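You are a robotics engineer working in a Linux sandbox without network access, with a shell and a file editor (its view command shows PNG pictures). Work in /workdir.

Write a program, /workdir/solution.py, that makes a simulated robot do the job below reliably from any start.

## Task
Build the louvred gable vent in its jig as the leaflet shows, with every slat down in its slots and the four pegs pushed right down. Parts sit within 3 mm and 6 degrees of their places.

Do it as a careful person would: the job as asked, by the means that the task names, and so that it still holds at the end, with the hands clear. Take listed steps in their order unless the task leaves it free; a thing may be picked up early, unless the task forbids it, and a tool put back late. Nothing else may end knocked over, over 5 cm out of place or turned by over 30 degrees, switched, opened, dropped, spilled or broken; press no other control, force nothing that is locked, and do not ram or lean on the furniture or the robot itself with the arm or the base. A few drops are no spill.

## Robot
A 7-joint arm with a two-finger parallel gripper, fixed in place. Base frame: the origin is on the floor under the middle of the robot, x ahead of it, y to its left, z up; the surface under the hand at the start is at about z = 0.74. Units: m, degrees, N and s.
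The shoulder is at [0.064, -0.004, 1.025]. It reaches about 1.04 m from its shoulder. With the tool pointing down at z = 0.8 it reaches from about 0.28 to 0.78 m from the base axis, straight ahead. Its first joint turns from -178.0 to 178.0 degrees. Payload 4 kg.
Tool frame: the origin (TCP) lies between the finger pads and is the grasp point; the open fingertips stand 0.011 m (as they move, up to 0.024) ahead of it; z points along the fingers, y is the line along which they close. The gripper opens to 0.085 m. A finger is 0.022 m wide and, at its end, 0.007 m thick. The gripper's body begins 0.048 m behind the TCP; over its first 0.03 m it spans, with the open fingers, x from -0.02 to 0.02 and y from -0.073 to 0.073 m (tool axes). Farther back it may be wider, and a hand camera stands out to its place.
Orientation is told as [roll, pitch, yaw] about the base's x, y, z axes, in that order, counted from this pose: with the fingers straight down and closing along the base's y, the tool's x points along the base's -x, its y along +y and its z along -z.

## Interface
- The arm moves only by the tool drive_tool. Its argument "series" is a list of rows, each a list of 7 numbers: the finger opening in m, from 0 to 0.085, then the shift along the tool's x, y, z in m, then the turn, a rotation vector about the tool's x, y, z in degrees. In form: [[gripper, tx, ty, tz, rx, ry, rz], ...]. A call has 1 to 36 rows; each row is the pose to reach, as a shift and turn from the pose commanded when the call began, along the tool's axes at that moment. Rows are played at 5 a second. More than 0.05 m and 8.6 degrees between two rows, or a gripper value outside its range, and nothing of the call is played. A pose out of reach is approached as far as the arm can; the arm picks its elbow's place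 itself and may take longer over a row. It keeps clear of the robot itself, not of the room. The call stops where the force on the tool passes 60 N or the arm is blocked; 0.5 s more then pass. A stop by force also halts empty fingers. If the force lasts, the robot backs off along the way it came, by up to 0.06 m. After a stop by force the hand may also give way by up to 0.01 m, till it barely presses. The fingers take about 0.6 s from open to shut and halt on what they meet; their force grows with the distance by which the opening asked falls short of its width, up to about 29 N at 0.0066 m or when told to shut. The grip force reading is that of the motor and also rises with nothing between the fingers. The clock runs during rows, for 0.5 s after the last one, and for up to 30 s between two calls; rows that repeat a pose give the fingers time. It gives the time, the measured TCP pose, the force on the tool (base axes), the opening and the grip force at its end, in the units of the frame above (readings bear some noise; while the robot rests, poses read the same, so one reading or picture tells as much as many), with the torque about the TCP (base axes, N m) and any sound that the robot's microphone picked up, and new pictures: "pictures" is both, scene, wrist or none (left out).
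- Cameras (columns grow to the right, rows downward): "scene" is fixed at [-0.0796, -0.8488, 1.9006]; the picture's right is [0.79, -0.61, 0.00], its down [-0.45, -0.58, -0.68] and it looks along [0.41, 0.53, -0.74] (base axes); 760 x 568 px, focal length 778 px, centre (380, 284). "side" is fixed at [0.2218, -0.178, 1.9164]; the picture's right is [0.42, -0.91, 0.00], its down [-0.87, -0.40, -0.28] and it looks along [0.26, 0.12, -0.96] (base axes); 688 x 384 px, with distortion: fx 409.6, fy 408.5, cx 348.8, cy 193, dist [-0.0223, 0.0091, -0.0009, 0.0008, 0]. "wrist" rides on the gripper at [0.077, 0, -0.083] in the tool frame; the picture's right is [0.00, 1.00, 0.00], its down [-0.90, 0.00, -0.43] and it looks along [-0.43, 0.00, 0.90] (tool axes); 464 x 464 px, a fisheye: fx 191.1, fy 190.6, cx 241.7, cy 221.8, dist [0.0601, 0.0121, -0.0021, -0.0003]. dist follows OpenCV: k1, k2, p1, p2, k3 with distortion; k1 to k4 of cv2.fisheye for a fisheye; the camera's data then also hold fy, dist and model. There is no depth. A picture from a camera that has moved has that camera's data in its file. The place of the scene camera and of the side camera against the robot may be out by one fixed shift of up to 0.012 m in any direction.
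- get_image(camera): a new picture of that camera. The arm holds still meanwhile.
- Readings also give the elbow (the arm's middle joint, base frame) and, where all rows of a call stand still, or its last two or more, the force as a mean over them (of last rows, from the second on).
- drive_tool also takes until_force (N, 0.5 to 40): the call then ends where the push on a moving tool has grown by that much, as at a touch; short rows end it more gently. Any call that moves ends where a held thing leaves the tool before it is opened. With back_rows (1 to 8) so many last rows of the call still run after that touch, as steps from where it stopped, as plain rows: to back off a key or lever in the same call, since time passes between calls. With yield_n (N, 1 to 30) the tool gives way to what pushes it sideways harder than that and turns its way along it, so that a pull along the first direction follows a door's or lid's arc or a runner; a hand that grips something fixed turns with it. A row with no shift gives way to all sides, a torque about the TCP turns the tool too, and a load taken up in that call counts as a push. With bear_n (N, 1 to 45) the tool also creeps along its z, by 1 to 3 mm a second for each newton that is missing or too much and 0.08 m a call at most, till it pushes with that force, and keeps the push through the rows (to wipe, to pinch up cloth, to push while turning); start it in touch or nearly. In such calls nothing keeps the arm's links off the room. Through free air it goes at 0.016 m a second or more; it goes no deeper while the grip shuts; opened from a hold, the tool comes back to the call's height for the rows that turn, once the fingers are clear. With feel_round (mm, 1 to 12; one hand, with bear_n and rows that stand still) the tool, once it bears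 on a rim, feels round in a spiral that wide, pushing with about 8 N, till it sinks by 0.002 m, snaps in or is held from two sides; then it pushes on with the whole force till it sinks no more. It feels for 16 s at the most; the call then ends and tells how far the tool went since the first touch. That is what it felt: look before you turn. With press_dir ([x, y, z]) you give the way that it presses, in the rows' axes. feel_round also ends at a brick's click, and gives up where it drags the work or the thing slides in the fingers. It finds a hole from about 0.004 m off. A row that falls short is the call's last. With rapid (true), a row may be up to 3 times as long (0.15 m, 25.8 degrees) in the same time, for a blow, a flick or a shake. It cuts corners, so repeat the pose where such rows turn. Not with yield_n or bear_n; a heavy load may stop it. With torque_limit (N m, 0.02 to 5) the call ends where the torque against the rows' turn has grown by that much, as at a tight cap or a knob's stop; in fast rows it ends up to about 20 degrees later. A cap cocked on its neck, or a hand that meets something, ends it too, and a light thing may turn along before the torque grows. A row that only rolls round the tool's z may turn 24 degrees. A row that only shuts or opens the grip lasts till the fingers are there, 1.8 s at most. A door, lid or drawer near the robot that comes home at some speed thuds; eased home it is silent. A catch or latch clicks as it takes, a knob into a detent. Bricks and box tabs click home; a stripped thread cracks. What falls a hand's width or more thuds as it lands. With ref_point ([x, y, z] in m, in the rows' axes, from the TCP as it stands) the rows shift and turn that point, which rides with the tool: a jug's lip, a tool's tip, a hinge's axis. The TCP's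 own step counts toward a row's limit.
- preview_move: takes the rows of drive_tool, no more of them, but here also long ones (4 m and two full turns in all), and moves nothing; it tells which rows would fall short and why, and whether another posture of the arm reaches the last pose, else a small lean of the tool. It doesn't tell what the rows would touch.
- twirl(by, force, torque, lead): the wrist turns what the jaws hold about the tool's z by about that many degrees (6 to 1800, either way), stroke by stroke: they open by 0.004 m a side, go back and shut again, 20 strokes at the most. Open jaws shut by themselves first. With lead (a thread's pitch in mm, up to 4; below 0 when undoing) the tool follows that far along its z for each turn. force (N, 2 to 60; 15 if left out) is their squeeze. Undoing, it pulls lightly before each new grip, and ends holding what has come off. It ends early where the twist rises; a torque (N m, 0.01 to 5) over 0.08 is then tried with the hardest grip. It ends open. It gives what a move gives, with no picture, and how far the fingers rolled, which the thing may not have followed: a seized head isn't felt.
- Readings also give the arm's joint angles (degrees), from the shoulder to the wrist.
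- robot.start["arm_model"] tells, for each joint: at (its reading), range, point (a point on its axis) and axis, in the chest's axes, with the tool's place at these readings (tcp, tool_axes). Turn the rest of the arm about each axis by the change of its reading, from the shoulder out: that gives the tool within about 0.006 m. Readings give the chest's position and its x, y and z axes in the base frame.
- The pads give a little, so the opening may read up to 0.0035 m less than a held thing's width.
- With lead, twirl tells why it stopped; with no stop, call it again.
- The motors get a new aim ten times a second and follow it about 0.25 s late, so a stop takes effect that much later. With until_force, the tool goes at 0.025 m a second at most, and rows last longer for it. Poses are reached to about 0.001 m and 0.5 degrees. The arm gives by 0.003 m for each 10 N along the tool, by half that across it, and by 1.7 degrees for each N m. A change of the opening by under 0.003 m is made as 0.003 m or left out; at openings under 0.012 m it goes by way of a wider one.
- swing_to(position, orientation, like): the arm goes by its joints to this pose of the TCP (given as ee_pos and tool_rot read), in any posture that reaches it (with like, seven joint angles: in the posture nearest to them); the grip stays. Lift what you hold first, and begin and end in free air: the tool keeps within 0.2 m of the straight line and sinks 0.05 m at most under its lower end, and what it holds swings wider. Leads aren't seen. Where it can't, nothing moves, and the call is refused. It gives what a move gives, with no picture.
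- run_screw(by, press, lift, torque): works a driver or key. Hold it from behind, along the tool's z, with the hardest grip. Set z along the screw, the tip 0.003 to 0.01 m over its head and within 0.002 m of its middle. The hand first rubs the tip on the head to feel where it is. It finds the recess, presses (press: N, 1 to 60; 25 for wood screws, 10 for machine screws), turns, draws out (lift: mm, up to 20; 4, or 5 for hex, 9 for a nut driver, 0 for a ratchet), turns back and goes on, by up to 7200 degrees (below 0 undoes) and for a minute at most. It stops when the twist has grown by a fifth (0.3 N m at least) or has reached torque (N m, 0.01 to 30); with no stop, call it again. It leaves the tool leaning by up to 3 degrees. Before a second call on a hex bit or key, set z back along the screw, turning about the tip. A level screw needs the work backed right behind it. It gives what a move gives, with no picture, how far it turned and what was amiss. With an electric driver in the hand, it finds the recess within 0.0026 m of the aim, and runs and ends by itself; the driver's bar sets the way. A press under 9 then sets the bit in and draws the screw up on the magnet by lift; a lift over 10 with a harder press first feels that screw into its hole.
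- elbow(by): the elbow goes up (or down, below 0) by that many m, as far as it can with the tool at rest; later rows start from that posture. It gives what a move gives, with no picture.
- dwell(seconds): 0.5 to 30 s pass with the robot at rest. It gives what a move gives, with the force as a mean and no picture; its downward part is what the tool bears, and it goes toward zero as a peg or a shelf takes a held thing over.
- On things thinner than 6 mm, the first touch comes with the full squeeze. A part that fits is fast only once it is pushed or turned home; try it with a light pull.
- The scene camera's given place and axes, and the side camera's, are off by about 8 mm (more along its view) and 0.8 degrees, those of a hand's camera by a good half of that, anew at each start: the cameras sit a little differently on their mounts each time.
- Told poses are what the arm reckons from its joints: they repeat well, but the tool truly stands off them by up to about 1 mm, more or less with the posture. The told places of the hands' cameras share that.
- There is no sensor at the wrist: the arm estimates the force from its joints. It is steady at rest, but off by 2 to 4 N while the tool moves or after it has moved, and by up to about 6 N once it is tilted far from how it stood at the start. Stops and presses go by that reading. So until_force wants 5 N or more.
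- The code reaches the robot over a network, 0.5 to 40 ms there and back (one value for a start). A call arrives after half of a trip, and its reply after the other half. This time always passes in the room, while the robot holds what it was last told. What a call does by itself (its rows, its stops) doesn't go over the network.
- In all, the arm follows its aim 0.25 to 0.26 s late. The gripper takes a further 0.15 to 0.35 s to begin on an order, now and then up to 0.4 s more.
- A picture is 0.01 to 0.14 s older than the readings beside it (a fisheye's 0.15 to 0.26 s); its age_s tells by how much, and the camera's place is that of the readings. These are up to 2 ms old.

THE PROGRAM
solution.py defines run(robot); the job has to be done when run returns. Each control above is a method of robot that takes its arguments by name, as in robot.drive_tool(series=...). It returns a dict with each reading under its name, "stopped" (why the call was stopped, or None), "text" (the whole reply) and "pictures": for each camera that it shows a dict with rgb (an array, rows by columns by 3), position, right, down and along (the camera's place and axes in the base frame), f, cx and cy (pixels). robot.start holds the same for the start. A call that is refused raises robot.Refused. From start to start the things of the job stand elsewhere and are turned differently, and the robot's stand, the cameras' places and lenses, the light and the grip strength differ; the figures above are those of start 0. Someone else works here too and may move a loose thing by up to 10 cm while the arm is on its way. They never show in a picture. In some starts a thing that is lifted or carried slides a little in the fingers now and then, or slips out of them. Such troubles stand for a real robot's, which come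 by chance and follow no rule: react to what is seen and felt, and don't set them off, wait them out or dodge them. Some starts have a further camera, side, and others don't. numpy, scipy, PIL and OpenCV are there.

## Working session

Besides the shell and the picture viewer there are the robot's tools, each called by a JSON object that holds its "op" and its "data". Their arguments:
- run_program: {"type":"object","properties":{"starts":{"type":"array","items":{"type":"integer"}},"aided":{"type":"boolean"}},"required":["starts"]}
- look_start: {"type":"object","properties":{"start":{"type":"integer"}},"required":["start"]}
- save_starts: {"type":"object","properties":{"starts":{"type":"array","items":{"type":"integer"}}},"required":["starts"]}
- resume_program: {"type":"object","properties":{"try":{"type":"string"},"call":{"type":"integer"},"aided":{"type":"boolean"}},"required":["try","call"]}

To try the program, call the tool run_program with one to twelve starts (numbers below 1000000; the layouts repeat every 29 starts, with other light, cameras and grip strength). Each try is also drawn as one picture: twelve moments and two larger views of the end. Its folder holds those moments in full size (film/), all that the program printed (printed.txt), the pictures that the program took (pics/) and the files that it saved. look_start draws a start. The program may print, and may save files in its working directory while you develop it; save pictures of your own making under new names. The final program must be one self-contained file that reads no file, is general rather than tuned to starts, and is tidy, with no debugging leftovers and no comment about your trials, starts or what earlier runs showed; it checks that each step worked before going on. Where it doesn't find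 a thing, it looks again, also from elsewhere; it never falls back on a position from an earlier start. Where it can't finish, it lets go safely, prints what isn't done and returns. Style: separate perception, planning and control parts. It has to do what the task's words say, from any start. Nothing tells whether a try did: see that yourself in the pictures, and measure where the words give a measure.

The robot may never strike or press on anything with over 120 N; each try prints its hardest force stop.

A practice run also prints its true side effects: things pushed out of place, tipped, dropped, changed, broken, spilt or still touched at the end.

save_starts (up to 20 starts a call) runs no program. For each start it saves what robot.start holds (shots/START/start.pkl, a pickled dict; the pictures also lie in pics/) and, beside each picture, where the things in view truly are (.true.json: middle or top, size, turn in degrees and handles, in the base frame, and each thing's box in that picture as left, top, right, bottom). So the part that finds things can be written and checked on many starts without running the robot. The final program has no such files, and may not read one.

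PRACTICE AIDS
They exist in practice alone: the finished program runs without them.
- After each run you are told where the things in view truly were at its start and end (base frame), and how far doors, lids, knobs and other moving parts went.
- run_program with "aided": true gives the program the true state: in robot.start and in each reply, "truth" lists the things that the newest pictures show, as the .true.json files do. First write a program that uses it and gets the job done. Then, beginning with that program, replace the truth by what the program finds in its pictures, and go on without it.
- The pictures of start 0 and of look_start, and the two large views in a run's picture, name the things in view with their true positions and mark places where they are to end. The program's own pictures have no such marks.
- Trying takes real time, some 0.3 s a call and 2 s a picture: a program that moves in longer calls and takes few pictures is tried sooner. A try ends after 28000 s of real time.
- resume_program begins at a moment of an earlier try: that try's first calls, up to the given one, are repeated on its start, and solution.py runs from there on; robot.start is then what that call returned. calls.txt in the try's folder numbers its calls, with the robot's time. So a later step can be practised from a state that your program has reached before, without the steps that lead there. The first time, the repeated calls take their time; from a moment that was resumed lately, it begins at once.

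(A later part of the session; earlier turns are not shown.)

```bash
cd /workdir; cat src/25_finding.py
```

```text
def views_of(views, bodies, count):
    """The views in which some bodies show largest."""
    sizes = [int((view.silhouette(bodies) & view.area).sum()) for view in views]
    return [views[k] for k in np.argsort(sizes)[::-1][:count] if sizes[k] > 100]


def credit(views, bodies, others):
    """How well the views bear out a group of bodies, by edges and by colour: 0 to 1."""
    edges = np.mean([edge_support(views, body, [*bodies, *others]) for body in bodies])
    darkness = colour_support(views, bodies[0], others, "brown") / 0.55 if bodies[0].shape is PEG else 1
    return float(edges * colour_support(views, bodies[0], [*bodies[1:], *others]) * min(1, darkness))


def settle(views, group, frame, others, play=0.0):
    """A group of bodies fitted to the views from a rough frame, as (credit, bodies); others may give by some play."""
    bodies = placed(group, frame)
    fit(views, [Unknown(body, body.freedom) for body in bodies], bodies, others, (3, 2, 1.5, 1))
    bodies[0].holder = group[0].holder
    room = play + clearance(bodies[0], [other for other in others if other is not group[0].holder], 0.01)
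    return credit(views, bodies, others) * np.interp(room, (-0.005, -0.002), (0, 1)), bodies


def onto_colour(views, group, frame):
    """The frame nearby in which a group of bodies covers the most of its colour."""
    def moved(step):
        return frame @ shift(*step[:2]) @ turn(step[2] * Z)

    colour = group[0].shape.colour
    return moved(climb(lambda step: overlap(views, placed(group, moved(step)), colour), (0.008, 0.004, 2), 2))


def find_group(views, group, middle, radius, others, tries=10):
    """The likeliest place of a group of bodies on the table, as (credit, bodies)."""
    main, found = group[0], [(0.0, [])]
    size = np.ptp(apply(main.pose, main.shape.corners), axis=0)[:2]
    plan = PlaneMap(views, main.shape.colour, TABLE_Z + main.highest, middle, radius, min(0.004, size.min() / 5))
    frames = [on_table(x, y, angle + 90 * (size[1] > size[0]))
              for x, y, angle in plan.rectangles(size.max(), size.min(), 5 * tries)]
    frames = [frame for frame in frames if clearance(placed(group, frame)[0], others, 0.01) > -0.005]
    turns = {SLAT_RACK: range(0, 360, 45), STRIP: [0], SLAT: [0]}.get(main.shape, [0, 180])
    for frame in frames[:tries]:
        near = views_of(views, placed(group, frame), 3)
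        for angle in turns if near else ():
            start = frame @ turn(angle * Z)
            found += [settle(near, group, rough, others) for rough in (start, onto_colour(near, group, start))]
        if max(score for score, _ in found) > 0.7:
            break
    return max(found, key=lambda result: result[0])


class Relief:
    """A map of how high the table and some bodies reach about a place."""

    def __init__(self, bodies, place):
        self.middle, heights = place[:2, 3], np.full((600, 600), TABLE_Z, np.float32)
        pieces = [piece for body in bodies if body.shape is not LEAFLET
                  for piece in apply(body.pose, body.shape.pieces)]
        for piece in sorted(pieces, key=lambda corners: corners[:, 2].max()):
            cv2.fillConvexPoly(heights, cv2.convexHull(self.cells(piece)), piece[:, 2].max())
        self.heights = cv2.erode(heights, np.ones((5, 5), np.uint8)).T

    def cells(self, points):
        return np.clip(np.round((points[..., :2] - self.middle) / 0.002) + 300, 0, 599).astype(np.int32)

    def room(self, shape, poses):
        """How far above the relief a shape is, in each of many poses."""
        spans = [np.linspace(-half, half, 7 if half == shape.high.max() else 2) for half in shape.high - 0.002]
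        points = np.array(list(itertools.product(*spans))) @ poses[:, :3, :3].transpose(0, 2, 1) + poses[:, None, :3, 3]
        return np.min(points[..., 2] - 0.002 - self.heights[tuple(self.cells(points).T)].T, axis=1)


def landings(dice, shape, last, spread, count):
    """Random poses in which a part may come to rest after it has fallen from a pose."""
    leans = dice.normal(size=(2, count)) * (dice.random(count) < 0.6)
    yaw, pitch, roll = dice.uniform(-180, 180, count), 12 * leans[0], 25 * leans[1] + dice.choice([0, 90, -90], count)
    if shape is PEG:
        pitch, roll = pitch + dice.choice([0, 45, 90, 90], count), 0 * roll
    else:
        yaw = np.where(dice.random(count) < 0.2, yaw, dice.normal(heading(last[:3, 0]), 14, count))
    poses = np.tile(np.eye(4), (count, 1, 1))
    poses[:, :3, :3] = Rotation.from_euler("ZYX", np.column_stack([yaw, pitch, roll]), degrees=True).as_matrix()
    poses[:, :2, 3] = dice.normal(last[:2, 3], spread, (count, 2))
    poses[:, 2, 3] = TABLE_Z + np.abs(poses[:, 2, :3]) @ shape.high + np.maximum(dice.normal(0, 0.03, count), 0)
    return poses


def on_colour(views, shape, poses):
    """Those of many poses in which the views show the shape's colour along its length; at least one."""
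    axis, colour, wrong = np.argmax(shape.size), "brown" if shape is PEG else shape.colour, 0
    points = poses[:, None, :3, 3] + np.array([[-0.7], [0], [0.7]]) * shape.high[axis] * poses[:, None, :3, axis]
    for view in views:
        level = cv2.dilate(np.maximum(view.colours[colour], 1 - view.area), np.ones((5, 5), np.uint8))
        wrong = wrong + np.sum(1 - level[view.cells(view.pixels(points))], axis=1)
    return poses[wrong <= max(0.4 * len(views), wrong.min())]


def novelty(fields, shape, poses, tolerance):
    """For many poses of a shape, the share of its edges that show where no known body has one."""
    batches = np.array_split(poses, 1 + len(poses) // 1000)
    found, sought = np.hstack([sum(field.hits(shape, batch, tolerance) for field in fields) for batch in batches])
    return found / (sought + 15)


def rough_poses(fields, part, spread, others):
    """A few distinct poses in which a fallen part would account for the strange edges in some views."""
    def rate(poses, tolerance):
        return novelty(fields, shape, poses, tolerance) * np.interp(relief.room(shape, poses), (-0.008, -0.001), (0, 1))

    shape, dice, views = part.shape, np.random.default_rng(0), [field.view for field in fields]
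    relief = Relief([body for body in others if body is not part.holder], part.lost_at)
    poses = landings(dice, shape, part.lost_at, spread, int(spread * 2e6))
    poses[:, 2, 3] -= np.minimum(relief.room(shape, poses), 0)
    levers = np.maximum(np.hypot(np.roll(shape.high, 1), np.roll(shape.high, 2)), 0.03)
    scales = MM * np.r_[np.where(shape.size == shape.size.max(), 3, 1), 1 / levers]
    for keep, size in (1500, 4), (600, 3), (300, 2), (200, 1.5):
        poses = on_colour(views, shape, poses)
        poses = poses[np.argsort(-rate(poses, size))[:keep]]
        scores = rate(poses, size)
        for _ in range(30):
            steps = dice.normal(size=(len(poses), 6)) * scales * size * (dice.random((len(poses), 6)) < 0.5)
            motions = np.tile(np.eye(4), (len(poses), 1, 1))
            motions[:, :3, :3], motions[:, :3, 3] = Rotation.from_rotvec(steps[:, 3:]).as_matrix(), steps[:, :3]
            tried = rate(poses @ motions, size)
            poses[tried > scores], scores = (poses @ motions)[tried > scores], np.maximum(scores, tried)
        poses = poses[np.argsort(-scores)]
    distinct = []
    for pose in poses:
        if all(cKDTree(apply(other, shape.corners)).query(apply(pose, shape.corners))[0].max() > 0.008
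               for other in distinct):
            distinct.append(pose)
    return distinct[:8]


def lodged_poses(fields, standing):
    """The likeliest poses of a slat that has come to lean on one of those that stand in the rack."""
    poses = [slat.pose @ shift(along, side * 0.014, 0.014) @ turn(side * 36 * X)
             for slat in standing for side in (-1, 1) for along in np.arange(-0.04, 0.041, 0.004)]
    return [poses[k] for k in np.argsort(-novelty(fields, SLAT, np.array(poses), 2))[:3]] if poses else []


def laid_level(body, relief):
    """A body that rests square on the relief, as near to another's pose as it can."""
    pose = shift(*body.centre) @ body.level_attitude
    return Body(body.shape, shift(z=-relief.room(body.shape, pose[None])[0]) @ pose)


def trued(views, body):
    """A body's pose; a lying peg is slid along itself, or turned end for end, till its ends look right."""
    def contrast(pose, view):
        aside = unit(np.cross(pose[:3, 2], view.camera[:3, 3] - pose[:3, 3]))
        pixels = view.pixels(pose[:3, 3] + probes @ [pose[:3, 2], aside])
        inside, outside = (view.look_up(view.logs, side) @ [1, 0, -1] for side in pixels)
        steps = (inside - outside) * view.look_up(view.area, pixels[0])
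        return np.sum(steps / (np.abs(steps) + 0.2), axis=1).max()

    if body.shape is not PEG or abs(body.axis[2]) > 0.7:
        return body.pose
    outline = np.array([(height, side * np.interp(height, *PEG.lathe.T / MM), 0, side)
                        for height in np.r_[-41.5:-30, 31:42] for side in (-1, 1)]
                       + [(42.5 * end, (1.5 + end / 2) * k, end, 0) for end in (-1, 1) for k in range(-2, 3)])
    probes = MM * np.array([[outline[:, :2] + side * outline[:, 2:] + (0, play) for play in (-1, -0.5, 0, 0.5, 1)]
                            for side in (-1, 1)])
    poses = [body.pose @ shift(z=slide * MM) @ flip
             for flip in HALF_TURNS[::2] for slide in sorted(np.arange(-14, 14.1, 0.5), key=abs)]
    return max(poses, key=lambda pose: sum(contrast(pose, view) for view in views))


def find_fallen(views, part, spread, others):
    """A part that has come to rest anyhow about where it went missing, as (credit, bodies)."""
    def judged(rough, play=0.0):
        near = views_of(views, [rough], 4) or views
        score, (body,) = settle(near, [rough], UPRIGHT, others, play)
        share = novelty([field for field in fields if field.view in near], shape, body.pose[None], 1.5)[0]
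        return score * np.interp(share, (0.2, 0.45), (0.4, 1)), [body]

    shape, relief, fields = part.shape, Relief(others, part.lost_at), [EdgeField(view, others) for view in views]
    standing = [body for body in others if body.holder and body.shape is shape is SLAT]
    found = [judged(Body(SLAT, pose, RELEASED), PLAY) for pose in lodged_poses(fields, standing)]
    flips = {FRONT_JAMB: HALF_TURNS, RAIL: HALF_TURNS[::2], PEG: HALF_TURNS[::2]}.get(shape, [UPRIGHT])
    for pose, flip in itertools.product(rough_poses(fields, part, spread, others), flips):
        leaning = Body(shape, pose @ flip, LEANING)
        if part.holder and clearance(leaning, [part.holder]) < -0.002:
            leaning.holder = part.holder
        score, (leaning,) = judged(leaning)
        leaning.freedom = RELEASED
        found += [(0.9 * score, [leaning]), judged(laid_level(leaning, relief))]
    return max(found, key=lambda result: result[0])


def find_part(views, part, middle, radius, others):
    """A single part, as (credit, bodies): where it last stood, elsewhere on the table, or fallen anyhow."""
    if part.astray and part.shape is not PEG:       # only a peg rolls far
        middle, radius = part.lost_at[:3, 3], 0.35
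    near = views_of(views, [part], 4)
    found = [settle(near, [part], shift(*step * part.pose[:3, 0]), others) for step in (0, -0.007, 0.007)]
    if max(score for score, _ in found) < 0.65 and part.shape is not PEG:
        lying = resting(part.shape, ON_SIDE if part.shape is SLAT else UPRIGHT)
        found.append(find_group(views, [lying], middle, radius, others))
    if max(score for score, _ in found) < 0.8 and part.lost_at is not None:
        found.append(find_fallen(views, part, radius / 6, others))
    return max(found, key=lambda result: result[0])


def align_jig(views, frame, eye=None):
    """The jig and its jamb, moved from a rough frame onto their colours; with them the eye."""
    def score(step):
        bodies[:] = placed(JIG_GROUP, frame @ shift(*step[:2]) @ turn(step[2] * Z))
        if eye:
            eye.pose = shift(*step[3:]) @ CAMERA_MOUNT
        return overlap(views, bodies, "wood") + overlap(views, bodies[1:], "red")

    bodies = []
    climb(score, (0.008, 0.008, 2) + (0.008,) * (3 if eye else 0))
    return bodies


def find_jig(views, middle, radius):
    """The rough frame of the jig, from the red jamb that stands on its board; or None."""
    best, found = 0.75, None
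    for x, y, angle in PlaneMap(views, "red", TABLE_Z + 0.055, middle, radius, 0.004).rectangles(0.328, 0.024, 6):
        for frame in (on_table(x, y, angle + flip) @ shift(y=-JAMB_Y * MM) for flip in (0, 180)):
            near = views_of(views, placed(JIG_GROUP, frame), 2)
            jig, jamb = align_jig(near, frame)
            score = np.sqrt(colour_support(near, jig, [jamb]) * colour_support(near, jamb))
            if score > best:
                best, found = score, jig.pose
    return found


def calibrate(views, frame, eye):
    """Fits the jig, its jamb and the camera's place on the hand to views from several sides."""
    bodies = align_jig(views[:3], frame, eye)
    unknowns = [Unknown(body, LYING) for body in bodies] + [Unknown(eye, MOUNTED, expected=CAMERA_MOUNT)]
    fit(views[:3], unknowns, bodies, windows=(5, 4, 3, 2, 1.5))
    fit(views, unknowns, bodies, windows=(3, 2, 1.5))
    fit(views, unknowns + [slack_of(view) for view in views], bodies, windows=(1.5, 1, 1, 0.8, 0.8))
    return bodies


def find_leaflet(views, jig):
    """The leaflet that leans behind the jig, from its outline."""
    rows = LEAFLET.samples[(LEAFLET.samples[:, 2] > 0) & (LEAFLET.samples[:, 5] == 0)][::3]
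    sides = np.equal.outer(rows[:, 12], np.unique(rows[:, 12]))
    grid = list(itertools.product(np.arange(-0.2, 0.2, 0.012), np.arange(0.1, 0.28, 0.008)))
    poses = np.array([[jig.pose @ shift(x, y) @ turn(angle * Z) @ LEAFLET_LEAN for x, y in grid]
                      for angle in range(-18, 19, 2)])
    found, sought = np.zeros((2, *poses.shape[:2], sides.shape[1]))
    for view in views:
        grey = cv2.GaussianBlur(view.logs.mean(axis=2), (0, 0), 1.5)
        slopes = np.dstack([cv2.Sobel(grey, cv2.CV_32F, *order) / 8 for order in ((1, 0), (0, 1))])
        for k, batch in enumerate(poses):
            pixels, ahead = (view.pixels(np.einsum("nij,kj->nki", batch[:, :3, :3], local) + batch[:, None, :3, 3])
                             for local in (rows[:, :3], rows[:, :3] + MM * rows[:, 3:6]))
            normals = unit(ahead - pixels)[..., ::-1] * [-1, 1]
            across = np.abs(np.sum(view.look_up(slopes, pixels) * normals, axis=-1))
            inside = view.look_up(view.area, pixels, cv2.INTER_NEAREST).astype(float)
            found[k] += (inside * across / (across + 0.02)) @ sides
            sought[k] += inside @ sides
    scores = np.prod(found / (sought + 2) + 0.1, axis=-1)
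    return Body(LEAFLET, poses[np.unravel_index(scores.argmax(), scores.shape)])


def in_hand(view, part, hold, others):
    """A part that the fingers have just shut on, as a held body; the pads centre and square it."""
    error = inverse(view.tool) @ part.pose @ hold
    pose = shift(error[0, 3], 0, error[2, 3]) @ turn(rotation_vector(error)[1] * Y) @ inverse(hold)
    held = Body(part.shape, pose, held=True)
    if part.shape not in SMALL:
        fit([view], [Unknown(held, PINCHED)], [held], others, (3, 2, 1.5, 1, 1))
    return held


def locate_held(view, held, others):
    """Fits a held part, which may have swivelled between the pads, or slid down or along itself."""
    def attempt(drop, pitch, along=0.0):
        start = shift(*-drop * view.tool[2, :3] * [1, 0, 1]) @ turn_about(pitch * Y, pad) @ held.pose @ shift(along)
        body = Body(held.shape, start, held=True)
        fit([view], [Unknown(body, SLIDDEN, pivot=pad)], [body], others, (4, 3, 2, 1.5, 1))
        return edge_support([view], body, others) - 2 * (drop + abs(along)) - abs(pitch) / 300, body.pose

    pad = (0, 0, fingertip(view.opening) - 0.008)
    starts = itertools.product((0, 0.006, 0.012, 0.018, 0.024), (0, -2, 2, -4.5, 4.5, -8, 8))
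    found = [attempt(*start) for start in starts]
    if max(score for score, _ in found) < 0.72:
        starts = itertools.product((0, 0.008), (0, -4, 4), np.arange(-0.03, 0.031, 0.005))
        found += [attempt(*start) for start in starts]
    held.pose = max(found, key=lambda result: result[0])[1]


class Bench:
    """What is known about the things on the table."""

    SUPPORT = {SLAT_RACK: 0.6, PEG_BLOCK: 0.65, SLAT: 0.55, PEG: 0.4}   # needed for things with faint edges

    def __init__(self):
        self.jig = None
        self.fixtures, self.seated, self.loose = [], [], []
        self.missing = [placed(group, on_table(0, 0, 0)) for group in KIT]      # as they last stood
        self.vacated = []       # the parts that have been taken off the table, as they stood

    def bodies(self, *without):
        return [body for body in self.fixtures + self.seated + self.loose if body not in without]

    def parts(self, shape):
        return [body for body in self.loose if body.shape is shape]

    def is_table(self, point):
        """Whether a point lies amid the places where things have stood, and so on the table."""
        corners = [apply(body.pose, body.shape.corners) for body in self.bodies() + self.vacated]
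        hull = cv2.convexHull(np.vstack(corners)[:, :2].astype(np.float32))
        return cv2.pointPolygonTest(hull, (float(point[0]), float(point[1])), False) >= 0

    def near(self, doubted):
        """The loose bodies about a doubted one; of those in a holder, none but itself."""
        return [body for body in self.loose
                if body is doubted or not body.holder and np.linalg.norm((body.centre - doubted.centre)[:2]) < 0.15]

    def group_of(self, body):
        return [body] + [other for other in self.loose if other.holder is body]

    def pick(self, part):
        self.loose.remove(part)
        if not part.holder and not part.astray:
            self.vacated.append(Body(part.shape, part.pose))

    def stray(self, part, pose, there):
        """Takes in a part that has left the hand outside its seat; one that isn't there is to be looked for."""
        part.astray, part.lost_at = True, pose
        if there:
            self.loose.append(part)
        else:
            self.missing.append([part])

    def find_jig(self, views, close, frame, eye):
        """Takes in the jig and the leaflet, if the close views bear the jig out."""
        jig, jamb = calibrate(close, frame, eye)
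        if credit(close, [jig, jamb], []) > 0.55:
            self.jig, self.seated = jig, [jamb]
            self.fixtures = [jig, find_leaflet(views + close, jig)]
        return self.jig is not None

    def confirm(self, views, body):
        """Fits a loose body afresh; tells whether it still is where it was."""
        fitted = Body(body.shape, trued(views, body))
        fit(views, [Unknown(fitted, body.freedom)], [fitted], self.bodies(body), (3, 2, 1.5, 1, 1))
        needed = self.SUPPORT.get(body.shape, 0.6 if body.astray else 0.75)
        there = edge_support(views, fitted, self.bodies(body)) > needed
        if there:
            motion = fitted.pose @ inverse(body.pose)
            for member in self.group_of(body):
                member.pose = motion @ member.pose
        return there

    def review(self, views, doubted):
        """Counts the loose bodies about a doubted one as missing, unless the views bear them out."""
        for body in self.near(doubted):
            if body in self.loose and not self.confirm(views, body):
                group, body.lost_at = self.group_of(body), body.pose
                self.loose = [other for other in self.loose if other not in group]
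                self.missing.append(group)

    def search(self, views, middle, radius, needed):
        """Looks for all that is missing, and takes in what has the needed credit."""
        for group in list(self.missing):
            main = group[0]
            if main.shape in PARTS:
                score, bodies = find_part(views, main, middle, radius, self.bodies())
            else:
                score, bodies = find_group(views, placed(group, inverse(main.footing)), middle, radius, self.bodies())
            if score > needed:
                bodies[0].pose, bodies[0].astray = trued(views_of(views, bodies, 4), bodies[0]), main.astray
                for body in bodies[1:]:
                    body.holder = bodies[0]
                self.loose += bodies
                self.missing.remove(group)

    def sight(self, view, subject, spread):
        """Fits a held or released part together with the work in the jig; tells its support."""
        unknowns = [Unknown(subject, spread), slack_of(view, 0.0005)] + [Unknown(body, SEATED) for body in self.seated]
        fit([view], unknowns, [subject, self.jig, *self.seated], self.loose, (4, 3, 2, 1.5, 1, 1), 0.35)
        return edge_support([view], subject, self.bodies())
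```

```bash
cd /workdir; cat src/40_control.py src/50_job.py
```

```text
# ----------------------------------------------------------------------------------------------
# Control
# ----------------------------------------------------------------------------------------------

class Trouble(Exception):
    """A step didn't work out."""


class Slipped(Trouble):
    """The held part has left the fingers."""


class Reversed(Trouble):
    """A close look has shown that a part lies end for end."""


class Arm:
    """Moves the tool through poses in the base frame, and takes pictures."""

    def __init__(self, robot):
        self.robot, self.kinematics, self.eye = robot, Kinematics(robot.start), Eye()
        self.reading = robot.start
        self.aim = self.pose        # the commanded pose, from which rows count
        self.grip = min(WIDE, self.reading["opening"])
        self.holding = 0.0          # the width of what is held

    @property
    def pose(self):
        return tool_pose(self.reading)

    @property
    def opening(self):
        return self.reading["opening"]

    def play(self, poses, touching=False, **options):
        """Plays poses as rows of one call; tells whether all of them were reached."""
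        start, length = self.aim, distance_between(self.aim, poses[-1])
        steps = [inverse(start) @ pose for pose in poses]
        rows = [[float(v) for v in (self.grip, *step[:3, 3], *rotation_vector(step))] for step in steps]
        self.reading = self.robot.drive_tool(series=rows, **options)
        miss = (poses[-1] - self.pose)[:3, 3]
        arrived = not self.reading["stopped"] and (touching or np.linalg.norm(miss) < 0.004 + length / 50)
        if not arrived:
            way = [blend(a, b, share) for a, b in zip([start] + poses, poses) for share in np.linspace(0, 1, 11)]
            nearest = min(way, key=lambda pose: distance_between(pose, self.pose))
            self.aim = nearest if distance_between(nearest, self.pose) < 0.003 else self.pose
        elif touching or length < 0.001:
            self.aim = poses[-1]
        else:       # after a short move a miss is mostly scatter, after a long one it is drift
            self.aim = shift(*miss * 0.6 / (1 + (length / 0.08) ** 2)) @ self.pose
        if self.opening < self.holding - 0.0035:
            self.holding = 0.0
            raise Slipped("it slipped out of the fingers")
        return arrived

    def follow(self, poses, step=0.035, swing=7.0, **options):
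        """Goes through poses in straight lines, at most a step and a swing in each row."""
        rows, last = [], self.aim
        for pose in poses:
            count = 1 + int(max(distance_between(last, pose) / step, angle_between(last, pose) / swing))
            rows += [blend(last, pose, (k + 1) / count) for k in range(count)]
            last = pose
        while rows:
            part = list(itertools.takewhile(lambda pose: angle_between(self.aim, pose) < 150, rows[:36]))
            rows = rows[len(part):]
            if not self.play(part, **options):
                return False
        return True

    def swing(self, pose):
        """Goes to a pose by the joints, into the posture with the elbow up."""
        self.reading = self.robot.swing_to(position=[float(v) for v in pose[:3, 3]],
                                           orientation=[float(v) for v in tool_angles(pose)],
                                           like=[float(v) for v in self.kinematics.joints(pose)])
        self.aim = self.pose

        if abs(opening - self.grip) > 0.001:
            self.grip, self.holding = opening, 0.0
            self.play([self.aim] * 3)

    def look(self):
        """A view from where the arm stands, once it is at rest."""
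        self.play([self.aim], pictures="wrist")
        return View(self.reading["pictures"]["wrist"], self.opening, self.eye)


class Scout:
    """Takes the hand over the table, and keeps the bench up to date from what its camera sees."""

    # Places of the camera in the jig's frame: (x, y, z, bearing) for the jig, (x, y) for the kit.
    JIG_SPOTS = ((0.1, -0.03, 0.27, 0), (0, -0.06, 0.3, 90), (-0.1, -0.03, 0.27, 180),
                 (-0.13, 0, 0.21, 165), (0, 0.03, 0.21, 90), (0.13, 0, 0.21, 15))
    KIT_SPOTS = (((0.3, -0.1), (0.55, -0.05), (0.33, 0.08), (0, -0.2), (-0.3, -0.12), (-0.3, 0.08), (-0.5, 0.03)),
                 ((-0.5, -0.15), (-0.4, 0), (-0.15, -0.2), (0.15, -0.2), (0.42, 0), (0.5, -0.2), (0.55, 0.1)))

    def __init__(self, arm, bench):
        self.arm, self.bench = arm, bench
        self.fresh = []     # bodies that the last look around has borne out

    def travel(self, goal, load=None):
        arm = self.arm
        poses = route(arm.kinematics, arm.aim, goal, arm.opening, load, self.bench.bodies())
        if poses is None:
            raise Trouble("there is no free way for the arm")
        if not arm.follow(poses):
            raise Trouble("the arm was stopped on its way")

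    def view_from(self, position, bearing=None):
        """A list with the view from about a position, or else from higher up; empty if the arm can't get there."""
        for rise in 0, 0.1, 0.2:
            pose = plan_view(self.arm.kinematics, np.add(position, rise * Z), bearing)
            if pose is not None and clearance(hand_at(pose, WIDE), self.bench.bodies()) >= 0.02:
                with contextlib.suppress(Trouble):
                    self.travel(pose)
                    self.arm.set_grip(WIDE)
                    return [self.arm.look()]
        return []

    def survey_jig(self):
        """Looks round the arm till it finds the jig; gives the views taken."""
        arm, views = self.arm, []
        axis = arm.kinematics.shoulder * [1, 1, 0]
        for azimuth in (25, -25, 75, -75, 125, -125, -50, 0, 50):
            position = axis + apply(turn(azimuth * Z), (0.56, 0, TABLE_Z + 0.43))
            if not views:
                arm.swing(viewpoint(position, azimuth))
            views += self.view_from(position)
            arm.eye.balance(views)
            frame = find_jig(views[-2:], axis + apply(turn(azimuth * Z), 0.3 * X), 0.75) if len(views) > 1 else None
            if frame is not None:
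                close = [view for *spot, bearing in self.JIG_SPOTS
                         for view in self.view_from(apply(frame, spot), heading(frame[:3, 0]) + bearing)]
                if self.bench.find_jig(views, close, frame, arm.eye):
                    return views + close
        raise Trouble("the jig is not to be seen")

    def survey_kit(self, views):
        """Looks all over the table for what is missing."""
        jig = self.bench.jig
        for spots, needed in zip(self.KIT_SPOTS, (0.45, 0.38)):
            views = views + [view for spot in spots for view in self.view_from(apply(jig.pose, (*spot, 0.3)))]
            self.bench.search(views, jig.centre, 0.8, needed)
            if not self.bench.missing:
                break

    def look_around(self, doubted):
        """Checks a doubted body and the things about it, and looks for any that have gone."""
        middle, before = doubted.centre, self.bench.bodies()
        views = [view for x, y in ((0.08, 0), (0, 0.08), (-0.08, 0), (0, -0.08))
                 for view in self.view_from((middle[0] + x, middle[1] + y, TABLE_Z + 0.24))]
        if views:
            self.bench.review(views, doubted)
            self.bench.search(views, middle, 0.35, 0.55)
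        if self.bench.missing:
            self.survey_kit(views)
        self.fresh = self.bench.near(doubted) + [body for body in self.bench.loose if body not in before]

    def confirm(self, views, body):
        axis = body.axis
        if not self.bench.confirm(views, body) and body not in self.fresh:
            raise Trouble("it is not where it was")
        if body.axis @ axis < 0:
            raise Reversed("it lies the other way round")

    def inspect(self, part, bearing=None):
        """Makes sure from above that a low part, or its holder, still is in its place; gives the views."""
        if part.highest > TABLE_Z + 0.14:
            return []
        views = self.view_from((*part.centre[:2], part.highest + 0.17), bearing)
        self.confirm(views, part.holder or part)
        return views


class Builder:
    """Surveys the table, then takes the parts one by one and seats them."""

    def __init__(self, robot):
        self.arm, self.bench = Arm(robot), Bench()
        self.scout, self.kinematics = Scout(self.arm, self.bench), self.arm.kinematics
        self.held = self.origin = self.grasp = None     # the part in the hand, as it lay, and how it is held
        self.goal = None                                # the told tool pose at which it would be in its seat
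        self.doubt = None                               # a body that may have moved, with others near it
        self.step = "finding the kit"

    def build(self):
        self.scout.survey_kit(self.scout.survey_jig())
        for seat in seats(self.bench):
            self.step = seat.label
            self.install(seat)

    def install(self, seat):
        """Brings a part into a seat, by as many moves as that takes; after a trouble it takes stock."""
        self.scout.fresh = []
        for _ in range(12):
            try:
                self.take_stock()
                if self.work_towards(seat):
                    return
                reason = "no part can be brought there"
            except Trouble as trouble:
                reason = str(trouble)
                print(f"Trouble with {seat.label}: {reason}.")
                if isinstance(trouble, Reversed):
                    self.doubt = None
        raise Trouble(reason)

    def work_towards(self, seat):
        """Makes the best move towards filling a seat; tells whether it is filled."""
        plan = next(filter(None, plans_for(self.kinematics, self.bench, seat)), None)
        if plan is None:
            self.doubt = (self.bench.parts(seat.shape) + [self.bench.jig])[0]
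        elif isinstance(plan, Push):
            self.push(*plan)
        elif plan.seat is not seat:
            self.take(plan.part, plan.grasp, seat)
            self.park(plan.seat, plan.grasp.seated)
        else:
            self.take(plan.part, plan.grasp, seat)
            self.put(seat, plan.grasp.seated, plan.grasp.short)
            self.check(seat)
            return True
        return False

    def take_stock(self):
        """Empties the hand, and finds out where things are after a trouble."""
        if self.held and self.arm.holding:
            self.park(Parking(self.origin))
            self.doubt = self.origin
        if self.held:
            self.held, self.doubt = None, Body(self.held.shape, self.arm.pose @ self.held.pose)
            self.bench.stray(self.origin, self.doubt.pose, False)
        if self.doubt is not None:
            self.scout.look_around(self.doubt)
            self.doubt = None

    def push(self, part, way, opening, start, dragging):
        """Shifts a part a way along the table, with the fingertips behind it or pressed on it."""
        arm, planned = self.arm, part.centre.copy()
        self.doubt = part
        self.scout.inspect(part)
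        start = shift(*(part.centre - planned)[:2]) @ start
        arm.set_grip(opening)
        self.scout.travel(raised(start, 0.05))
        if dragging:
            arm.follow([raised(start, -0.008)], step=0.004, until_force=5, touching=True)
            start = raised(arm.pose, -0.003)
            arm.follow([start, start, shift(*way) @ start], step=0.005, until_force=25, touching=True)
            part.pose = shift(*(arm.pose - start)[:2, 3]) @ part.pose
        elif arm.follow([start], step=0.005, until_force=8):
            arm.follow([shift(*way) @ start], step=0.005, until_force=15)
            gone = max(distance_between(arm.pose, start) - PUSH_GAP, 0)
            part.pose = shift(*gone * unit(way)) @ part.pose
            arm.follow([shift(*-PUSH_GAP * unit(way)) @ arm.aim], step=0.005)
        arm.follow([raised(arm.aim, 0.04)], step=0.01)

    def take(self, part, grasp, seat):
        """Takes a part and lifts it off."""
        arm, bench, hold = self.arm, self.bench, grasp.hold
        self.doubt = part
        views = self.scout.inspect(part, heading((part.pose @ grasp.taken @ hold.pose)[:3, 0]))
        part.tried.append(part.pose @ grasp.taken @ hold.pose)
        arm.set_grip(grasp.opening)
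        self.scout.travel(hold.clear_of(part.pose @ grasp.taken))
        self.scout.confirm(views + [arm.look()], part)
        above, goal = hold.clear_of(part.pose @ grasp.taken), part.pose @ grasp.taken @ hold.pose
        arm.follow([blend(above, goal, 0.2), goal], step=0.005, until_force=8)
        if distance_between(arm.pose, goal) < 0.003:
            arm.set_grip(0.0)
        if not -0.004 < arm.opening - hold.width < 0.002:
            arm.set_grip(grasp.opening)
            arm.follow([above], step=0.01)
            raise Trouble("the fingers missed it")
        view = arm.look()
        bench.pick(part)
        part.pose = part.pose @ grasp.taken
        self.held = in_hand(view, part, hold.pose, bench.bodies())
        self.origin, self.grasp, self.doubt = part, grasp, None
        arm.holding = arm.opening
        lift = (seat.travel + 0.01) * seat.up if distance_between(part.pose, seat.pose) < 0.03 else 0.03 * Z
        if not arm.follow([shift(*lift) @ arm.aim], step=0.01, until_force=20):
            raise Trouble("it is stuck")

    def aim(self, seat, spin):
        """Looks at the held part and its seat, and works out afresh the goal of the tool."""
        view = self.arm.look()
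        if self.held.shape not in SMALL:
            locate_held(view, self.held, self.bench.bodies())
            if self.grasp.hold.bite(self.held) < 0.005 and not isinstance(seat, Parking):
                raise Trouble("it has slid too far in the fingers")
        self.bench.sight(view, self.held, PINCHED)
        self.goal = seat.pose @ spin @ inverse(self.held.pose) @ inverse(view.slack)

    def put(self, seat, spin, short):
        """Puts the held part in a seat, lets go, and draws the hand off."""
        arm = self.arm
        self.goal = seat.pose @ spin @ inverse(self.held.pose)
        self.scout.travel(seat.backed_out(self.goal, seat.travel + 0.025), self.held)
        self.aim(seat, spin)
        for attempt in range(4):
            small = seat.shape in SMALL
            reach = 0.0012 + 0.0006 * attempt * small
            arm.follow([seat.backed_out(self.goal, seat.travel + (0.016 if small else 0.008))], step=0.01)
            self.aim(seat, spin)
            try:
                if self.enter(seat, spin, reach) and self.lower(seat, short, reach):
                    break
            except Slipped:     # it may have dropped into its seat; the check will tell
                break
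        else:
            arm.follow([seat.backed_out(self.goal, seat.travel + 0.025)], step=0.01)
            raise Trouble("it doesn't go in")
        arm.set_grip(self.grasp.hold.width + RELEASE)
        self.held = None
        arm.follow([arm.aim @ shift(*self.grasp.hold.out)], step=0.01)

    def park(self, parking, spin=UPRIGHT):
        self.put(parking, spin, 0.0)
        self.bench.stray(parking.body, parking.pose, True)

    def height(self, seat, points=((0, 0, 0),)):
        """How far short of the goal the tool is, or the highest of some points that ride with it."""
        return float(np.max((apply(self.arm.pose, points) - apply(self.goal, points)) @ seat.up))

    def work_in(self, seat, start, reach):
        """Shakes the held part a little way in from a height; tells whether it went."""
        self.arm.play(wiggle(seat, self.goal, start, start - 0.004, reach), touching=True)
        return self.height(seat) < start - 0.0015

    def enter(self, seat, spin, reach):
        """Works the held part past the lips of its seat; tells whether both its ends got past."""
        for lip in seat.lips:
            free = self.arm.follow([seat.backed_out(self.goal, lip - 0.001)], step=0.003, until_force=8, touching=True)
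            if not self.work_in(seat, (lip if free else self.height(seat)) - 0.001, reach):
                return False
            if seat.shape not in SMALL:     # an end that catches only swivels it in the fingers, unfelt
                self.aim(seat, spin)
                if self.height(seat, apply(self.held.pose, seat.shape.corners)) > lip - 0.0005:
                    return False
        return True

    def lower(self, seat, short, reach):
        """Works the held part right down, or till it is short by some way; tells whether it may be let go."""
        for _ in range(3):
            self.arm.follow([seat.backed_out(self.goal, short or -0.012)], step=0.0025, until_force=10, touching=True)
            height = self.height(seat)
            if height < max(short + 0.002, min(seat.secure, 0.016)) or not self.work_in(seat, height - 0.001, reach):
                break
        return self.height(seat) < seat.secure

    def press(self, seat):
        """Pushes a part home with the shut fingertips; tells how far it then stands out."""
        arm = self.arm
        top = plan_press(self.kinematics, seat, self.bench.bodies(), arm.aim)
        if top is None:
            raise Trouble("it can't be pushed home")
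        arm.set_grip(0.0)
        self.scout.travel(seat.backed_out(top, seat.secure + 0.005))
        for force in (22 if seat.shape is PEG else 10, 35):
            arm.follow([seat.backed_out(top, -0.015)], step=0.002, until_force=force, touching=True)
            height = float((arm.pose - top)[:3, 3] @ seat.up)
            arm.follow([seat.backed_out(top, max(height, 0) + 0.02)], step=0.01)
            if height < 0.002:
                break
        return height

    def check(self, seat):
        """Makes sure that the part just put in is home: by touch if it is small, else by sight."""
        part = Body(seat.shape, seat.pose, LEANING)
        if seat.shape in SMALL:
            part.pose = seat.backed_out(seat.pose, self.press(seat))
            there = (part.pose - seat.pose)[:3, 3] @ seat.up > -0.004
        else:
            there = self.bench.sight(self.arm.look(), part, RELEASED) > 0.6
        if there and distance_between(part.pose, seat.pose) < 0.0025 and angle_between(part.pose, seat.pose) < 1.5:
            self.bench.seated.append(Body(seat.shape, seat.pose))
            return
        self.doubt = part
        self.bench.stray(part, part.pose, there)
        raise Trouble("it doesn't sit in its place")

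    def stand_clear(self):
        """Puts back whatever is in the hand, and lifts the hand off the work."""
        arm = self.arm
        with contextlib.suppress(Trouble):
            if arm.holding:
                self.park(Parking(self.origin))
        with contextlib.suppress(Trouble):
            if arm.holding:
                arm.follow([raised(arm.aim, TABLE_Z - arm.aim[2, 3])], step=0.005, until_force=8, touching=True)
                arm.set_grip(self.grasp.hold.width + RELEASE)
        arm.follow([raised(arm.aim, 0.1)])


def run(robot):
    builder = Builder(robot)
    try:
        builder.build()
    except (Trouble, robot.Refused) as trouble:
        print(f"Not done: {builder.step} and all steps after it, because {trouble}.")
    builder.stand_clear()
```

```bash
cd /workdir/dev; cat raw.py t75.py t72.py viz.py build.py; ls ../runs | tail -15; cat ../runs/025_start505/printed.txt
```

```text
# views from the pictures of a clean run
from viz import *
import json,glob,os
def numbers(run): return sorted(int(os.path.basename(f).split('_')[0]) for f in glob.glob(f'/workdir/runs/{run}/pics/*_wrist.json'))
def rawview(run,k,opening,eye):
    j=json.load(open(f'/workdir/runs/{run}/pics/{k:03d}_wrist.json')); j['rgb']=cv2.imread(f'/workdir/runs/{run}/pics/{k:03d}_wrist.png')[...,::-1]; return View(j,opening,eye)
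def rawcal(run,frame):
    eye=Eye(); vs=[rawview(run,k,0.085,eye) for k in numbers(run)[1:9]]; eye.balance(vs[:2]); B=calibrate(vs[2:],frame,eye); return eye,B
from raw import *
import sys
def pv(T): return '[%.1f %.1f %.1f | %.2f %.2f %.2f]' % (*T[:3,3]*1000, *rotation_vector(T))
def survey(run):
    ks=numbers(run)[1:]; eye=Eye(); views=[]
    for n,az in enumerate((25,-25,75,-75)):
        views.append(rawview(run,ks[n],0.085,eye)); eye.balance(views)
        axis=np.array([0.064,-0.004,0])*0
        frame=find_jig(views[-2:],axis+apply(turn(az*Z),0.3*X),0.75) if n else None
        if frame is not None: break
    close=[rawview(run,k,0.085,eye) for k in ks[n+1:n+7]]
    return eye,views,close,frame
if __name__=='__main__':
  for run in sys.argv[1:]:
    eye,views,close,frame=survey(run); B=calibrate(close,frame,eye)
    print(run,pp(frame),pp(B[0].pose),'jamb',pv(inverse(B[0].pose@BACK_SEAT)@B[1].pose),'eye',pv(inverse(CAMERA_MOUNT)@eye.pose),'%.2f'%credit(close,B,[]),['%.2f'%edge_support(close,b,B) for b in B],'slack',np.abs([v.slack[:3,3] for v in close]).max()*1000,flush=True)
  save([draw(v,B,1.3,336) for v in close],3)
from viz import *
import json,glob,os
for f in sorted(glob.glob('/workdir/runs/024_start432/pics/*_wrist.json')):
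    k=int(os.path.basename(f)[:3])
    if 268<=k<=350:
        j=json.load(open(f)); T=pose_from_axes(*(j[key] for key in ("position","right","down","along")))@inverse(CAMERA_MOUNT)
        L=inverse(on_table(0.6405,0.2585,45))@T
        print(k,pp(T),'in seat frame',L[:3,3]*1000)
ims=[cv2.resize(cv2.imread(f'/workdir/runs/024_start432/pics/{k}_wrist.png')[60:330,120:350],None,fx=2,fy=2,interpolation=cv2.INTER_CUBIC) for k in (272,278,281,285,330,333,335,338) if os.path.exists(f'/workdir/runs/024_start432/pics/{k}_wrist.png')]
save(ims,4)
from sol import *
import pickle
from mont import grid
np.set_printoptions(suppress=True,precision=2,linewidth=170)
def draw(view,bodies,sc=2,crop=340,others=()):
    im=cv2.resize(view.rgb[:crop,:,::-1],None,fx=sc,fy=sc,interpolation=cv2.INTER_CUBIC); area=view.area
    cs,_=cv2.findContours(area,cv2.RETR_LIST,cv2.CHAIN_APPROX_NONE); cv2.drawContours(im,[(c*sc).astype(np.int32) for c in cs],-1,(255,120,0),1)
    for b in bodies:
        s=Sighting(view,b,list(bodies)+list(others),2); r,w=s.match(view,1)
        for u,a,c in zip(s.pixels,r,w): cv2.circle(im,tuple((((u+0.5)*sc-0.5)*8).astype(int)),7,(0,255,0) if c>0.2 and abs(a)<1 else (0,0,255),-1,cv2.LINE_AA,3)
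    return im
def pp(T): return f'[{T[0,3]*1000:.1f} {T[1,3]*1000:.1f} {T[2,3]*1000:.1f} h{heading(T[:3,0]):.2f} t{np.degrees(np.arccos(np.clip(T[2,2],-1,1))):.2f}]'
def save(ims,n=2): cv2.imwrite('/workdir/v/a.png',grid(ims,n))
SH={s.name:s for s in (JIG,RAIL,STRIP,SLAT,PEG,BACK_JAMB,FRONT_JAMB,PEG_BLOCK,SLAT_RACK,LEAFLET)}
def load(run,k):
    import glob
    r=pickle.load(open(glob.glob(f'/workdir/runs/{run}*/view{k:03d}.pkl')[0],'rb')); eye=Eye(); eye.pose=r['eye']; eye.cast=r['cast']
    return View(r['pic'],r['opening'],eye),[Body(SH[n],p,held=h) for n,p,h in r['bodies']]
import glob,sys
def source(): return ''.join(open(f).read() for f in sorted(glob.glob('/workdir/src/*.py'))).rstrip()+'\n'
if __name__=='__main__':
    s=source(); open('/workdir/dev/sol.py','w').write(s)
    extra=''.join('\n\n'+open(f'/workdir/dev/{n}.py').read() for n in sys.argv[1:])
    open('/workdir/solution.py','w').write(s+extra)
024_start428
024_start431
024_start432
025_start501
025_start502
025_start503
025_start504
025_start505
025_start506
025_start507
025_start508
025_start509
025_start510
025_start511
025_start512
Trouble with front jamb: it doesn't go in.
Trouble with front jamb: it doesn't go in.
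Trouble with front jamb: it doesn't go in.
Trouble with front jamb: it slipped out of the fingers.
Trouble with front jamb: it slipped out of the fingers.
Trouble with front jamb: it is not where it was.
Not done: front jamb and all steps after it, because no part can be brought there.
```

```bash
cd /workdir; cat src/30_planning.py; sed -n 1,140p src/35_plans.py
```

```text
# ----------------------------------------------------------------------------------------------
# Planning
# ----------------------------------------------------------------------------------------------

WIDE = 0.085            # the widest opening
RELEASE = 0.007         # how much the fingers open to let go of a part
PUSH_GAP = 0.006        # how far behind a part the fingers come down to push it
TRUNK = 0.185           # how far the hand keeps from the robot's upright axis
HAND_EXTREMES = [(0, 0, 0.02), (0.1, 0, -0.07), (0.1, 0, -0.21), (0, -0.073, -0.07), (0, 0.073, -0.07)]


class Kinematics:
    """The arm's joints and poses, for postures with the elbow straight up."""

    def __init__(self, start):
        model, chest = start["arm_model"], np.array(start["chest position"])
        self.at, self.limits = np.array(model["at"]), np.array(model["range"])
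        self.points, self.axes = np.array(model["point"]) + chest, unit(np.array(model["axis"]))
        self.tool = pose_from_axes(np.array(model["tcp"]) + chest, *model["tool_axes"])
        links = self.links(np.zeros(7))
        upright = np.array([apply(link, point) for link, point in zip(links, self.points)])
        self.upright_tool = links[-1] @ self.tool
        self.shoulder = np.array([*upright[0, :2], upright[1, 2]])
        self.upper_arm, self.forearm = upright[3, 2] - upright[1, 2], upright[5, 2] - upright[3, 2]
        self.hand, self.offset = self.upright_tool[2, 3] - upright[5, 2], upright[5, 1] - upright[0, 1]

    def links(self, joints):
        motions = [turn_about(axis * change, point)
                   for axis, point, change in zip(self.axes, self.points, joints - self.at)]
        return list(itertools.accumulate(motions, np.matmul))

    def pose(self, joints):
        return self.links(joints)[-1] @ self.tool

    def joints(self, pose, spare=0.0):
        """The joint angles for a tool pose, or None if it isn't well within reach."""
        if np.linalg.norm((apply(pose, HAND_EXTREMES) - self.shoulder)[:, :2], axis=1).min() < TRUNK + spare:
            return None
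        wrist = apply(pose, -self.hand * Z) - self.shoulder
        out = np.sqrt(max(wrist[0] ** 2 + wrist[1] ** 2 - self.offset ** 2, 1e-6))
        excess = out ** 2 + wrist[2] ** 2 - self.upper_arm ** 2 - self.forearm ** 2
        bend = excess / (2 * self.upper_arm * self.forearm)
        if abs(bend) >= 1:
            return None
        elbow = np.arccos(bend)
        swing = heading(wrist) - heading((out, self.offset))
        lean = np.degrees(np.arctan2(out, wrist[2])
                          - np.arctan2(self.forearm * np.sin(elbow), self.upper_arm + self.forearm * bend))
        rest = inverse(turn(swing * Z) @ turn((lean + np.degrees(elbow)) * Y)) @ pose @ inverse(self.upright_tool)
        fifth, sixth, seventh = Rotation.from_matrix(rest[:3, :3]).as_euler("ZYZ", degrees=True)
        joints = np.array([swing, lean, 0, np.degrees(elbow), -fifth, sixth, -seventh])
        room = np.minimum(joints - self.limits[:, 0], self.limits[:, 1] - joints)
        return joints if (room > (5, 5, 0, 3, 45, 5, 8)).all() and joints[3] > 15 and sixth > 10 else None

    def strain(self, pose):
        """How awkward a pose is for the arm: 0 if easy, infinite if out of reach."""
        joints = self.joints(pose, 0.015)
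        if joints is None:
            return np.inf
        return max(0, 30 - joints[3]) / 20 + max(0, 25 - joints[5]) / 15 + max(0, abs(joints[6]) - 140) / 25


def hand_at(pose, opening):
    return Body(hand_shape(round(opening, 3)), pose)


def raised(pose, by):
    return shift(z=by) @ pose


def route(kinematics, start, goal, opening, load, obstacles, margin=0.02):
    """Tool poses that lead up from the start, over everything, and down to the goal; or None."""
    def movers(pose):
        return [hand_at(pose, opening)] + ([Body(load.shape, pose @ load.pose)] if load else [])

    def short_of(pose, height):
        return max(0.0, height - min(body.lowest for body in movers(pose)))

    def room(pose):
        return min(clearance(body, obstacles, margin) for body in movers(pose))

    def free(pose):
        return kinematics.joints(pose) is not None and room(pose) >= margin

    def free_leg(end, top):
        shares = np.linspace(0, 1, 3 + int(distance_between(end, top) / 0.015))[1:-1]
        needed = min(room(end) - 0.002, margin / 2)
        return all(room(blend(end, top, share)) > needed for share in shares)

    def lifted(pose, height):
        """The joints for the pose lifted to a height; drawn in or out, or else swung downwards, if need be."""
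        inward = unit((kinematics.shoulder - pose[:3, 3]) * [1, 1, 0])
        for base in pose, turn_about(np.degrees(np.cross(Z, pose[:3, 2])), apply(pose, -0.2 * Z)) @ pose:
            rise = short_of(base, height)
            for pull in sorted(np.arange(-0.02, rise / 2 + 0.011, 0.005), key=abs):
                joints = kinematics.joints(shift(*pull * inward + rise * Z) @ base)
                if joints is not None and free_leg(pose, kinematics.pose(joints)):
                    return joints
        return None

    for height in TABLE_Z + np.array([0.115, 0.15, 0.19, 0.24, 0.3, 0.36, 0.1, 0.085, 0.07, 0.05]):
        first, last = lifted(start, height), lifted(goal, height)
        if first is None or last is None:
            continue
        count = 2 + int(np.max(np.abs(last - first) / [2.5, 2.5, 5, 4, 6, 6, 6]))
        poses = [kinematics.pose(joints) for joints in np.linspace(first, last, count)]
        poses = [raised(pose, short_of(pose, height - 0.02)) for pose in poses]
        if all(free(pose) for pose in poses):
            return [pose for pose in poses if min(distance_between(pose, end) + angle_between(pose, end) * MM
                                                  for end in (start, goal)) > 0.004] + [goal]
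    return None


def fingers_at(point, pitch, opening, corner=0.0):
    """The tool pose with the fingertips at a point, or with their lower corner there.

    The fingers close along y. The camera is towards x, and they point that way by the pitch.
    """
    return shift(*point) @ turn(-pitch * Y) @ turn(180 * X) @ shift(corner * (pitch > 0), 0, -fingertip(opening))


def viewpoint(position, bearing, pitch=0.0):
    """The tool pose that puts the camera at a position, on the side of the tool given by a bearing."""
    attitude = turn(bearing * Z) @ turn(-pitch * Y) @ turn(180 * X)
    return shift(*position) @ attitude @ shift(*-CAMERA_MOUNT[:3, 3])


class Seat:
    """Where a part belongs: midway between two anchors on bodies that are already in the jig."""

    def __init__(self, label, shape, anchors, lips=(), secure=16, up=Z):
        self.label, self.shape, self.anchors, self.up = label, shape, anchors, up
        self.lips = np.multiply(lips, MM)       # how far out the part is where it may catch
        self.secure = secure * MM               # how far out it may be let go
        self.travel = max(self.lips, default=0.0)

    @property
    def pose(self):
        first, second = (apply(body.pose, np.multiply(point, MM)) for body, point in self.anchors)
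        along = unit(second - first)
        across = unit(np.cross(self.up, along))
        return pose_from_axes((first + second) / 2, along, across, np.cross(along, across))

    def backed_out(self, pose, by):
        return shift(*by * self.up) @ pose


class Parking(Seat):
    """A seat for a part that is to rest as a body rests, on the table or in its holder."""

    def __init__(self, body):
        lips = [(body.holder.highest - body.lowest) / MM] if body.holder else []
        super().__init__("parking place", body.shape, (), lips)
        self.body = body

    @property
    def pose(self):
        return self.body.pose


def seats(bench):
    """The seats in the leaflet's order; each is worked out once the parts before it are in."""
    jig, back = bench.jig, bench.seated[0]
    yield Seat("front jamb", FRONT_JAMB, [(jig, (x, -JAMB_Y, BOARD + 25)) for x in (-164, 164)], [13.7], 3.5)
    front = bench.seated[-1]
    for number, x in enumerate(SLOT_XS, 1):
        anchors = [(jamb, x * X + 1.5 * SLOT_UP) for jamb in (front, back)]
        yield Seat(f"slat {number}", SLAT, anchors, [62], 45, jig.pose[:3, :3] @ SLOT_UP)
    for number, x in enumerate((RAIL_X, -RAIL_X), 1):
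        yield Seat(f"rail {number}", RAIL, [(jamb, x * X) for jamb in (front, back)], [50, 25], 3.5)
    rails = bench.seated[-1], bench.seated[-2]
    for number, y in enumerate((JAMB_Y, -JAMB_Y), 1):
        yield Seat(f"cover strip {number}", STRIP, [(rail, (y, 0, 32.5)) for rail in rails])
    for number, (strip, x) in enumerate(itertools.product(bench.seated[-2:], (RAIL_X, -RAIL_X)), 1):
        yield Seat(f"peg {number}", PEG, [(strip, (x + step, 0, -15)) for step in (-1, 1)], [60], 45)


# Ways to hold each part: what they cost, the attitudes in which it rests, the best pitch of the tool,
# depths of the fingertips below its top and offsets along it (mm, the best first).
SIDES, OFFSETS = [ON_SIDE, inverse(ON_SIDE)], (0, -20, 20, -40, 40, -70, 70)
GRIPS = {FRONT_JAMB: [(0, [UPRIGHT, ABOUT], 20, (30, 22), OFFSETS),
                      (2, SIDES + [ABOUT @ side for side in SIDES], 35, (20, 14), OFFSETS),
                      (2, HALF_TURNS[2:], 35, (30, 22), OFFSETS)],
         RAIL: [(0, [UPRIGHT], 10, (20, 16, 13), OFFSETS[:5]),
                (2, SIDES, 35, (20, 14), OFFSETS[:5]),
                (2, HALF_TURNS[2:3], 35, (28, 20), OFFSETS[:5])],
         STRIP: [(0, [UPRIGHT], 5, (13.5,), (0, 30, -30, -60, 60)),
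                 (2, [ON_SIDE], 35, (24, 16), OFFSETS)],
         SLAT: [(0, [UPRIGHT], 0, (20, 16), OFFSETS[:5]),
                (2, [ON_SIDE], 0, (7,), OFFSETS[:5])],
         PEG: [(0, [UPRIGHT], 0, (17.5,), (0,)),
               (2, [ON_END], 50, (11,), (-25, -15)),
               (4, [ON_END, inverse(ON_END)], 20, (11,), (0, -20, 20))]}
SYMMETRIES = {FRONT_JAMB: HALF_TURNS[:1], RAIL: HALF_TURNS[:2], STRIP: HALF_TURNS, SLAT: HALF_TURNS,
              PEG: [turn(angle * Z) for angle in range(0, 360, 15)]}


class Hold(collections.namedtuple("Hold", "cost pose width out")):
    """A tool pose in a part's frame by which it can be held, with the shift that takes the fingers off it."""

    def clear_of(self, pose):
        """The tool pose just off a part at a pose."""
        return pose @ self.pose @ shift(*self.out)

    def bite(self, held):
        """How far the fingertips reach below the top of a part, as it now sits in the hand."""
        up = self.pose[:3, :3] @ unit(self.out)
        tips = apply(inverse(held.pose), [(x, 0, fingertip(self.width)) for x in (-0.011, 0.011)])
        return float(np.max(held.shape.corners @ up) - np.min(tips @ up))


Grasp = collections.namedtuple("Grasp", "cost hold taken opening seated short")
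Move = collections.namedtuple("Move", "part grasp seat")
Push = collections.namedtuple("Push", "part way opening start dragging")


@functools.lru_cache(maxsize=None)
def holds(shape):
    """All holds of a shape, the best first."""
    found = []
    for extra, attitudes, best_pitch, depths, offsets in GRIPS[shape]:
        for attitude, pitch, depth, along in itertools.product(attitudes, range(0, 61, 5), depths, offsets):
            _, width, height = np.ptp(apply(attitude, shape.corners), axis=0)
            tips = (along * MM, 0, height / 2 - depth * MM + 0.0115 * np.sin(np.radians(pitch)))
            tool = fingers_at(tips, pitch, width)
            cost = extra + abs(pitch - best_pitch) / 25 + abs(along - offsets[0]) / 40 + (depths[0] - depth) / 8
            hand = hand_at(tool, width + 0.01)
            if abs(pitch - best_pitch) <= 45 and clearance(hand, [Body(shape, attitude)]) > 0.004:
                found.append(Hold(cost, inverse(attitude) @ tool, width, max(40, depth + 24) * MM * tool[2, :3]))
    return sorted(found, key=lambda hold: hold.cost)


def pose_cost(kinematics, pose, opening, obstacles, *ways):
    """How awkward and how tight it is for the hand to be at a pose, and to go some ways from it."""
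    if pose[2, 2] > -0.25 or hand_at(pose, opening).lowest < TABLE_Z + 0.0005:
        return np.inf
    poses = [pose] + [shift(*share * way) @ pose for way in ways for share in (1, 0.3)]
    strain, room = max(kinematics.strain(pose) for pose in poses), 0.006
    for pose in poses if strain < np.inf else ():
        room = clearance(hand_at(pose, opening), obstacles, room)
        if room < 0.001:
            return np.inf
    return strain + (0.006 - room) / 0.003


def cheapest(options, cost):
    """The cheapest of (extra cost, option) pairs, as (whole cost, option)."""
    best = np.inf, None
    for extra, option in sorted(options, key=lambda pair: pair[0]):
        if extra < best[0]:
            best = min(best, (extra + cost(*option), option), key=lambda pair: pair[0])
    return best


def plan_taking(kinematics, part, hold, obstacles):
    """How best to take a part by a hold, as (cost, (spin of the part, opening))."""
    def cost(spin, opening):
        pose = part.pose @ spin @ hold.pose
        failures = sum(distance_between(pose, other) < 0.012 and angle_between(pose, other) < 12
                       for other in part.tried)
        total = 1.5 * failures + pose_cost(kinematics, pose, opening, obstacles, pose[:3, :3] @ hold.out)
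        blocked = total < np.inf and clearance(hand_at(pose, hold.width + 0.002), obstacles, 0.002) < 0
        return np.inf if blocked else total

    return cheapest([((0.01 - slack) * 100, (spin, hold.width + 2 * slack))
                     for spin in SYMMETRIES[part.shape] for slack in (0.01, 0.007, 0.004)], cost)
```

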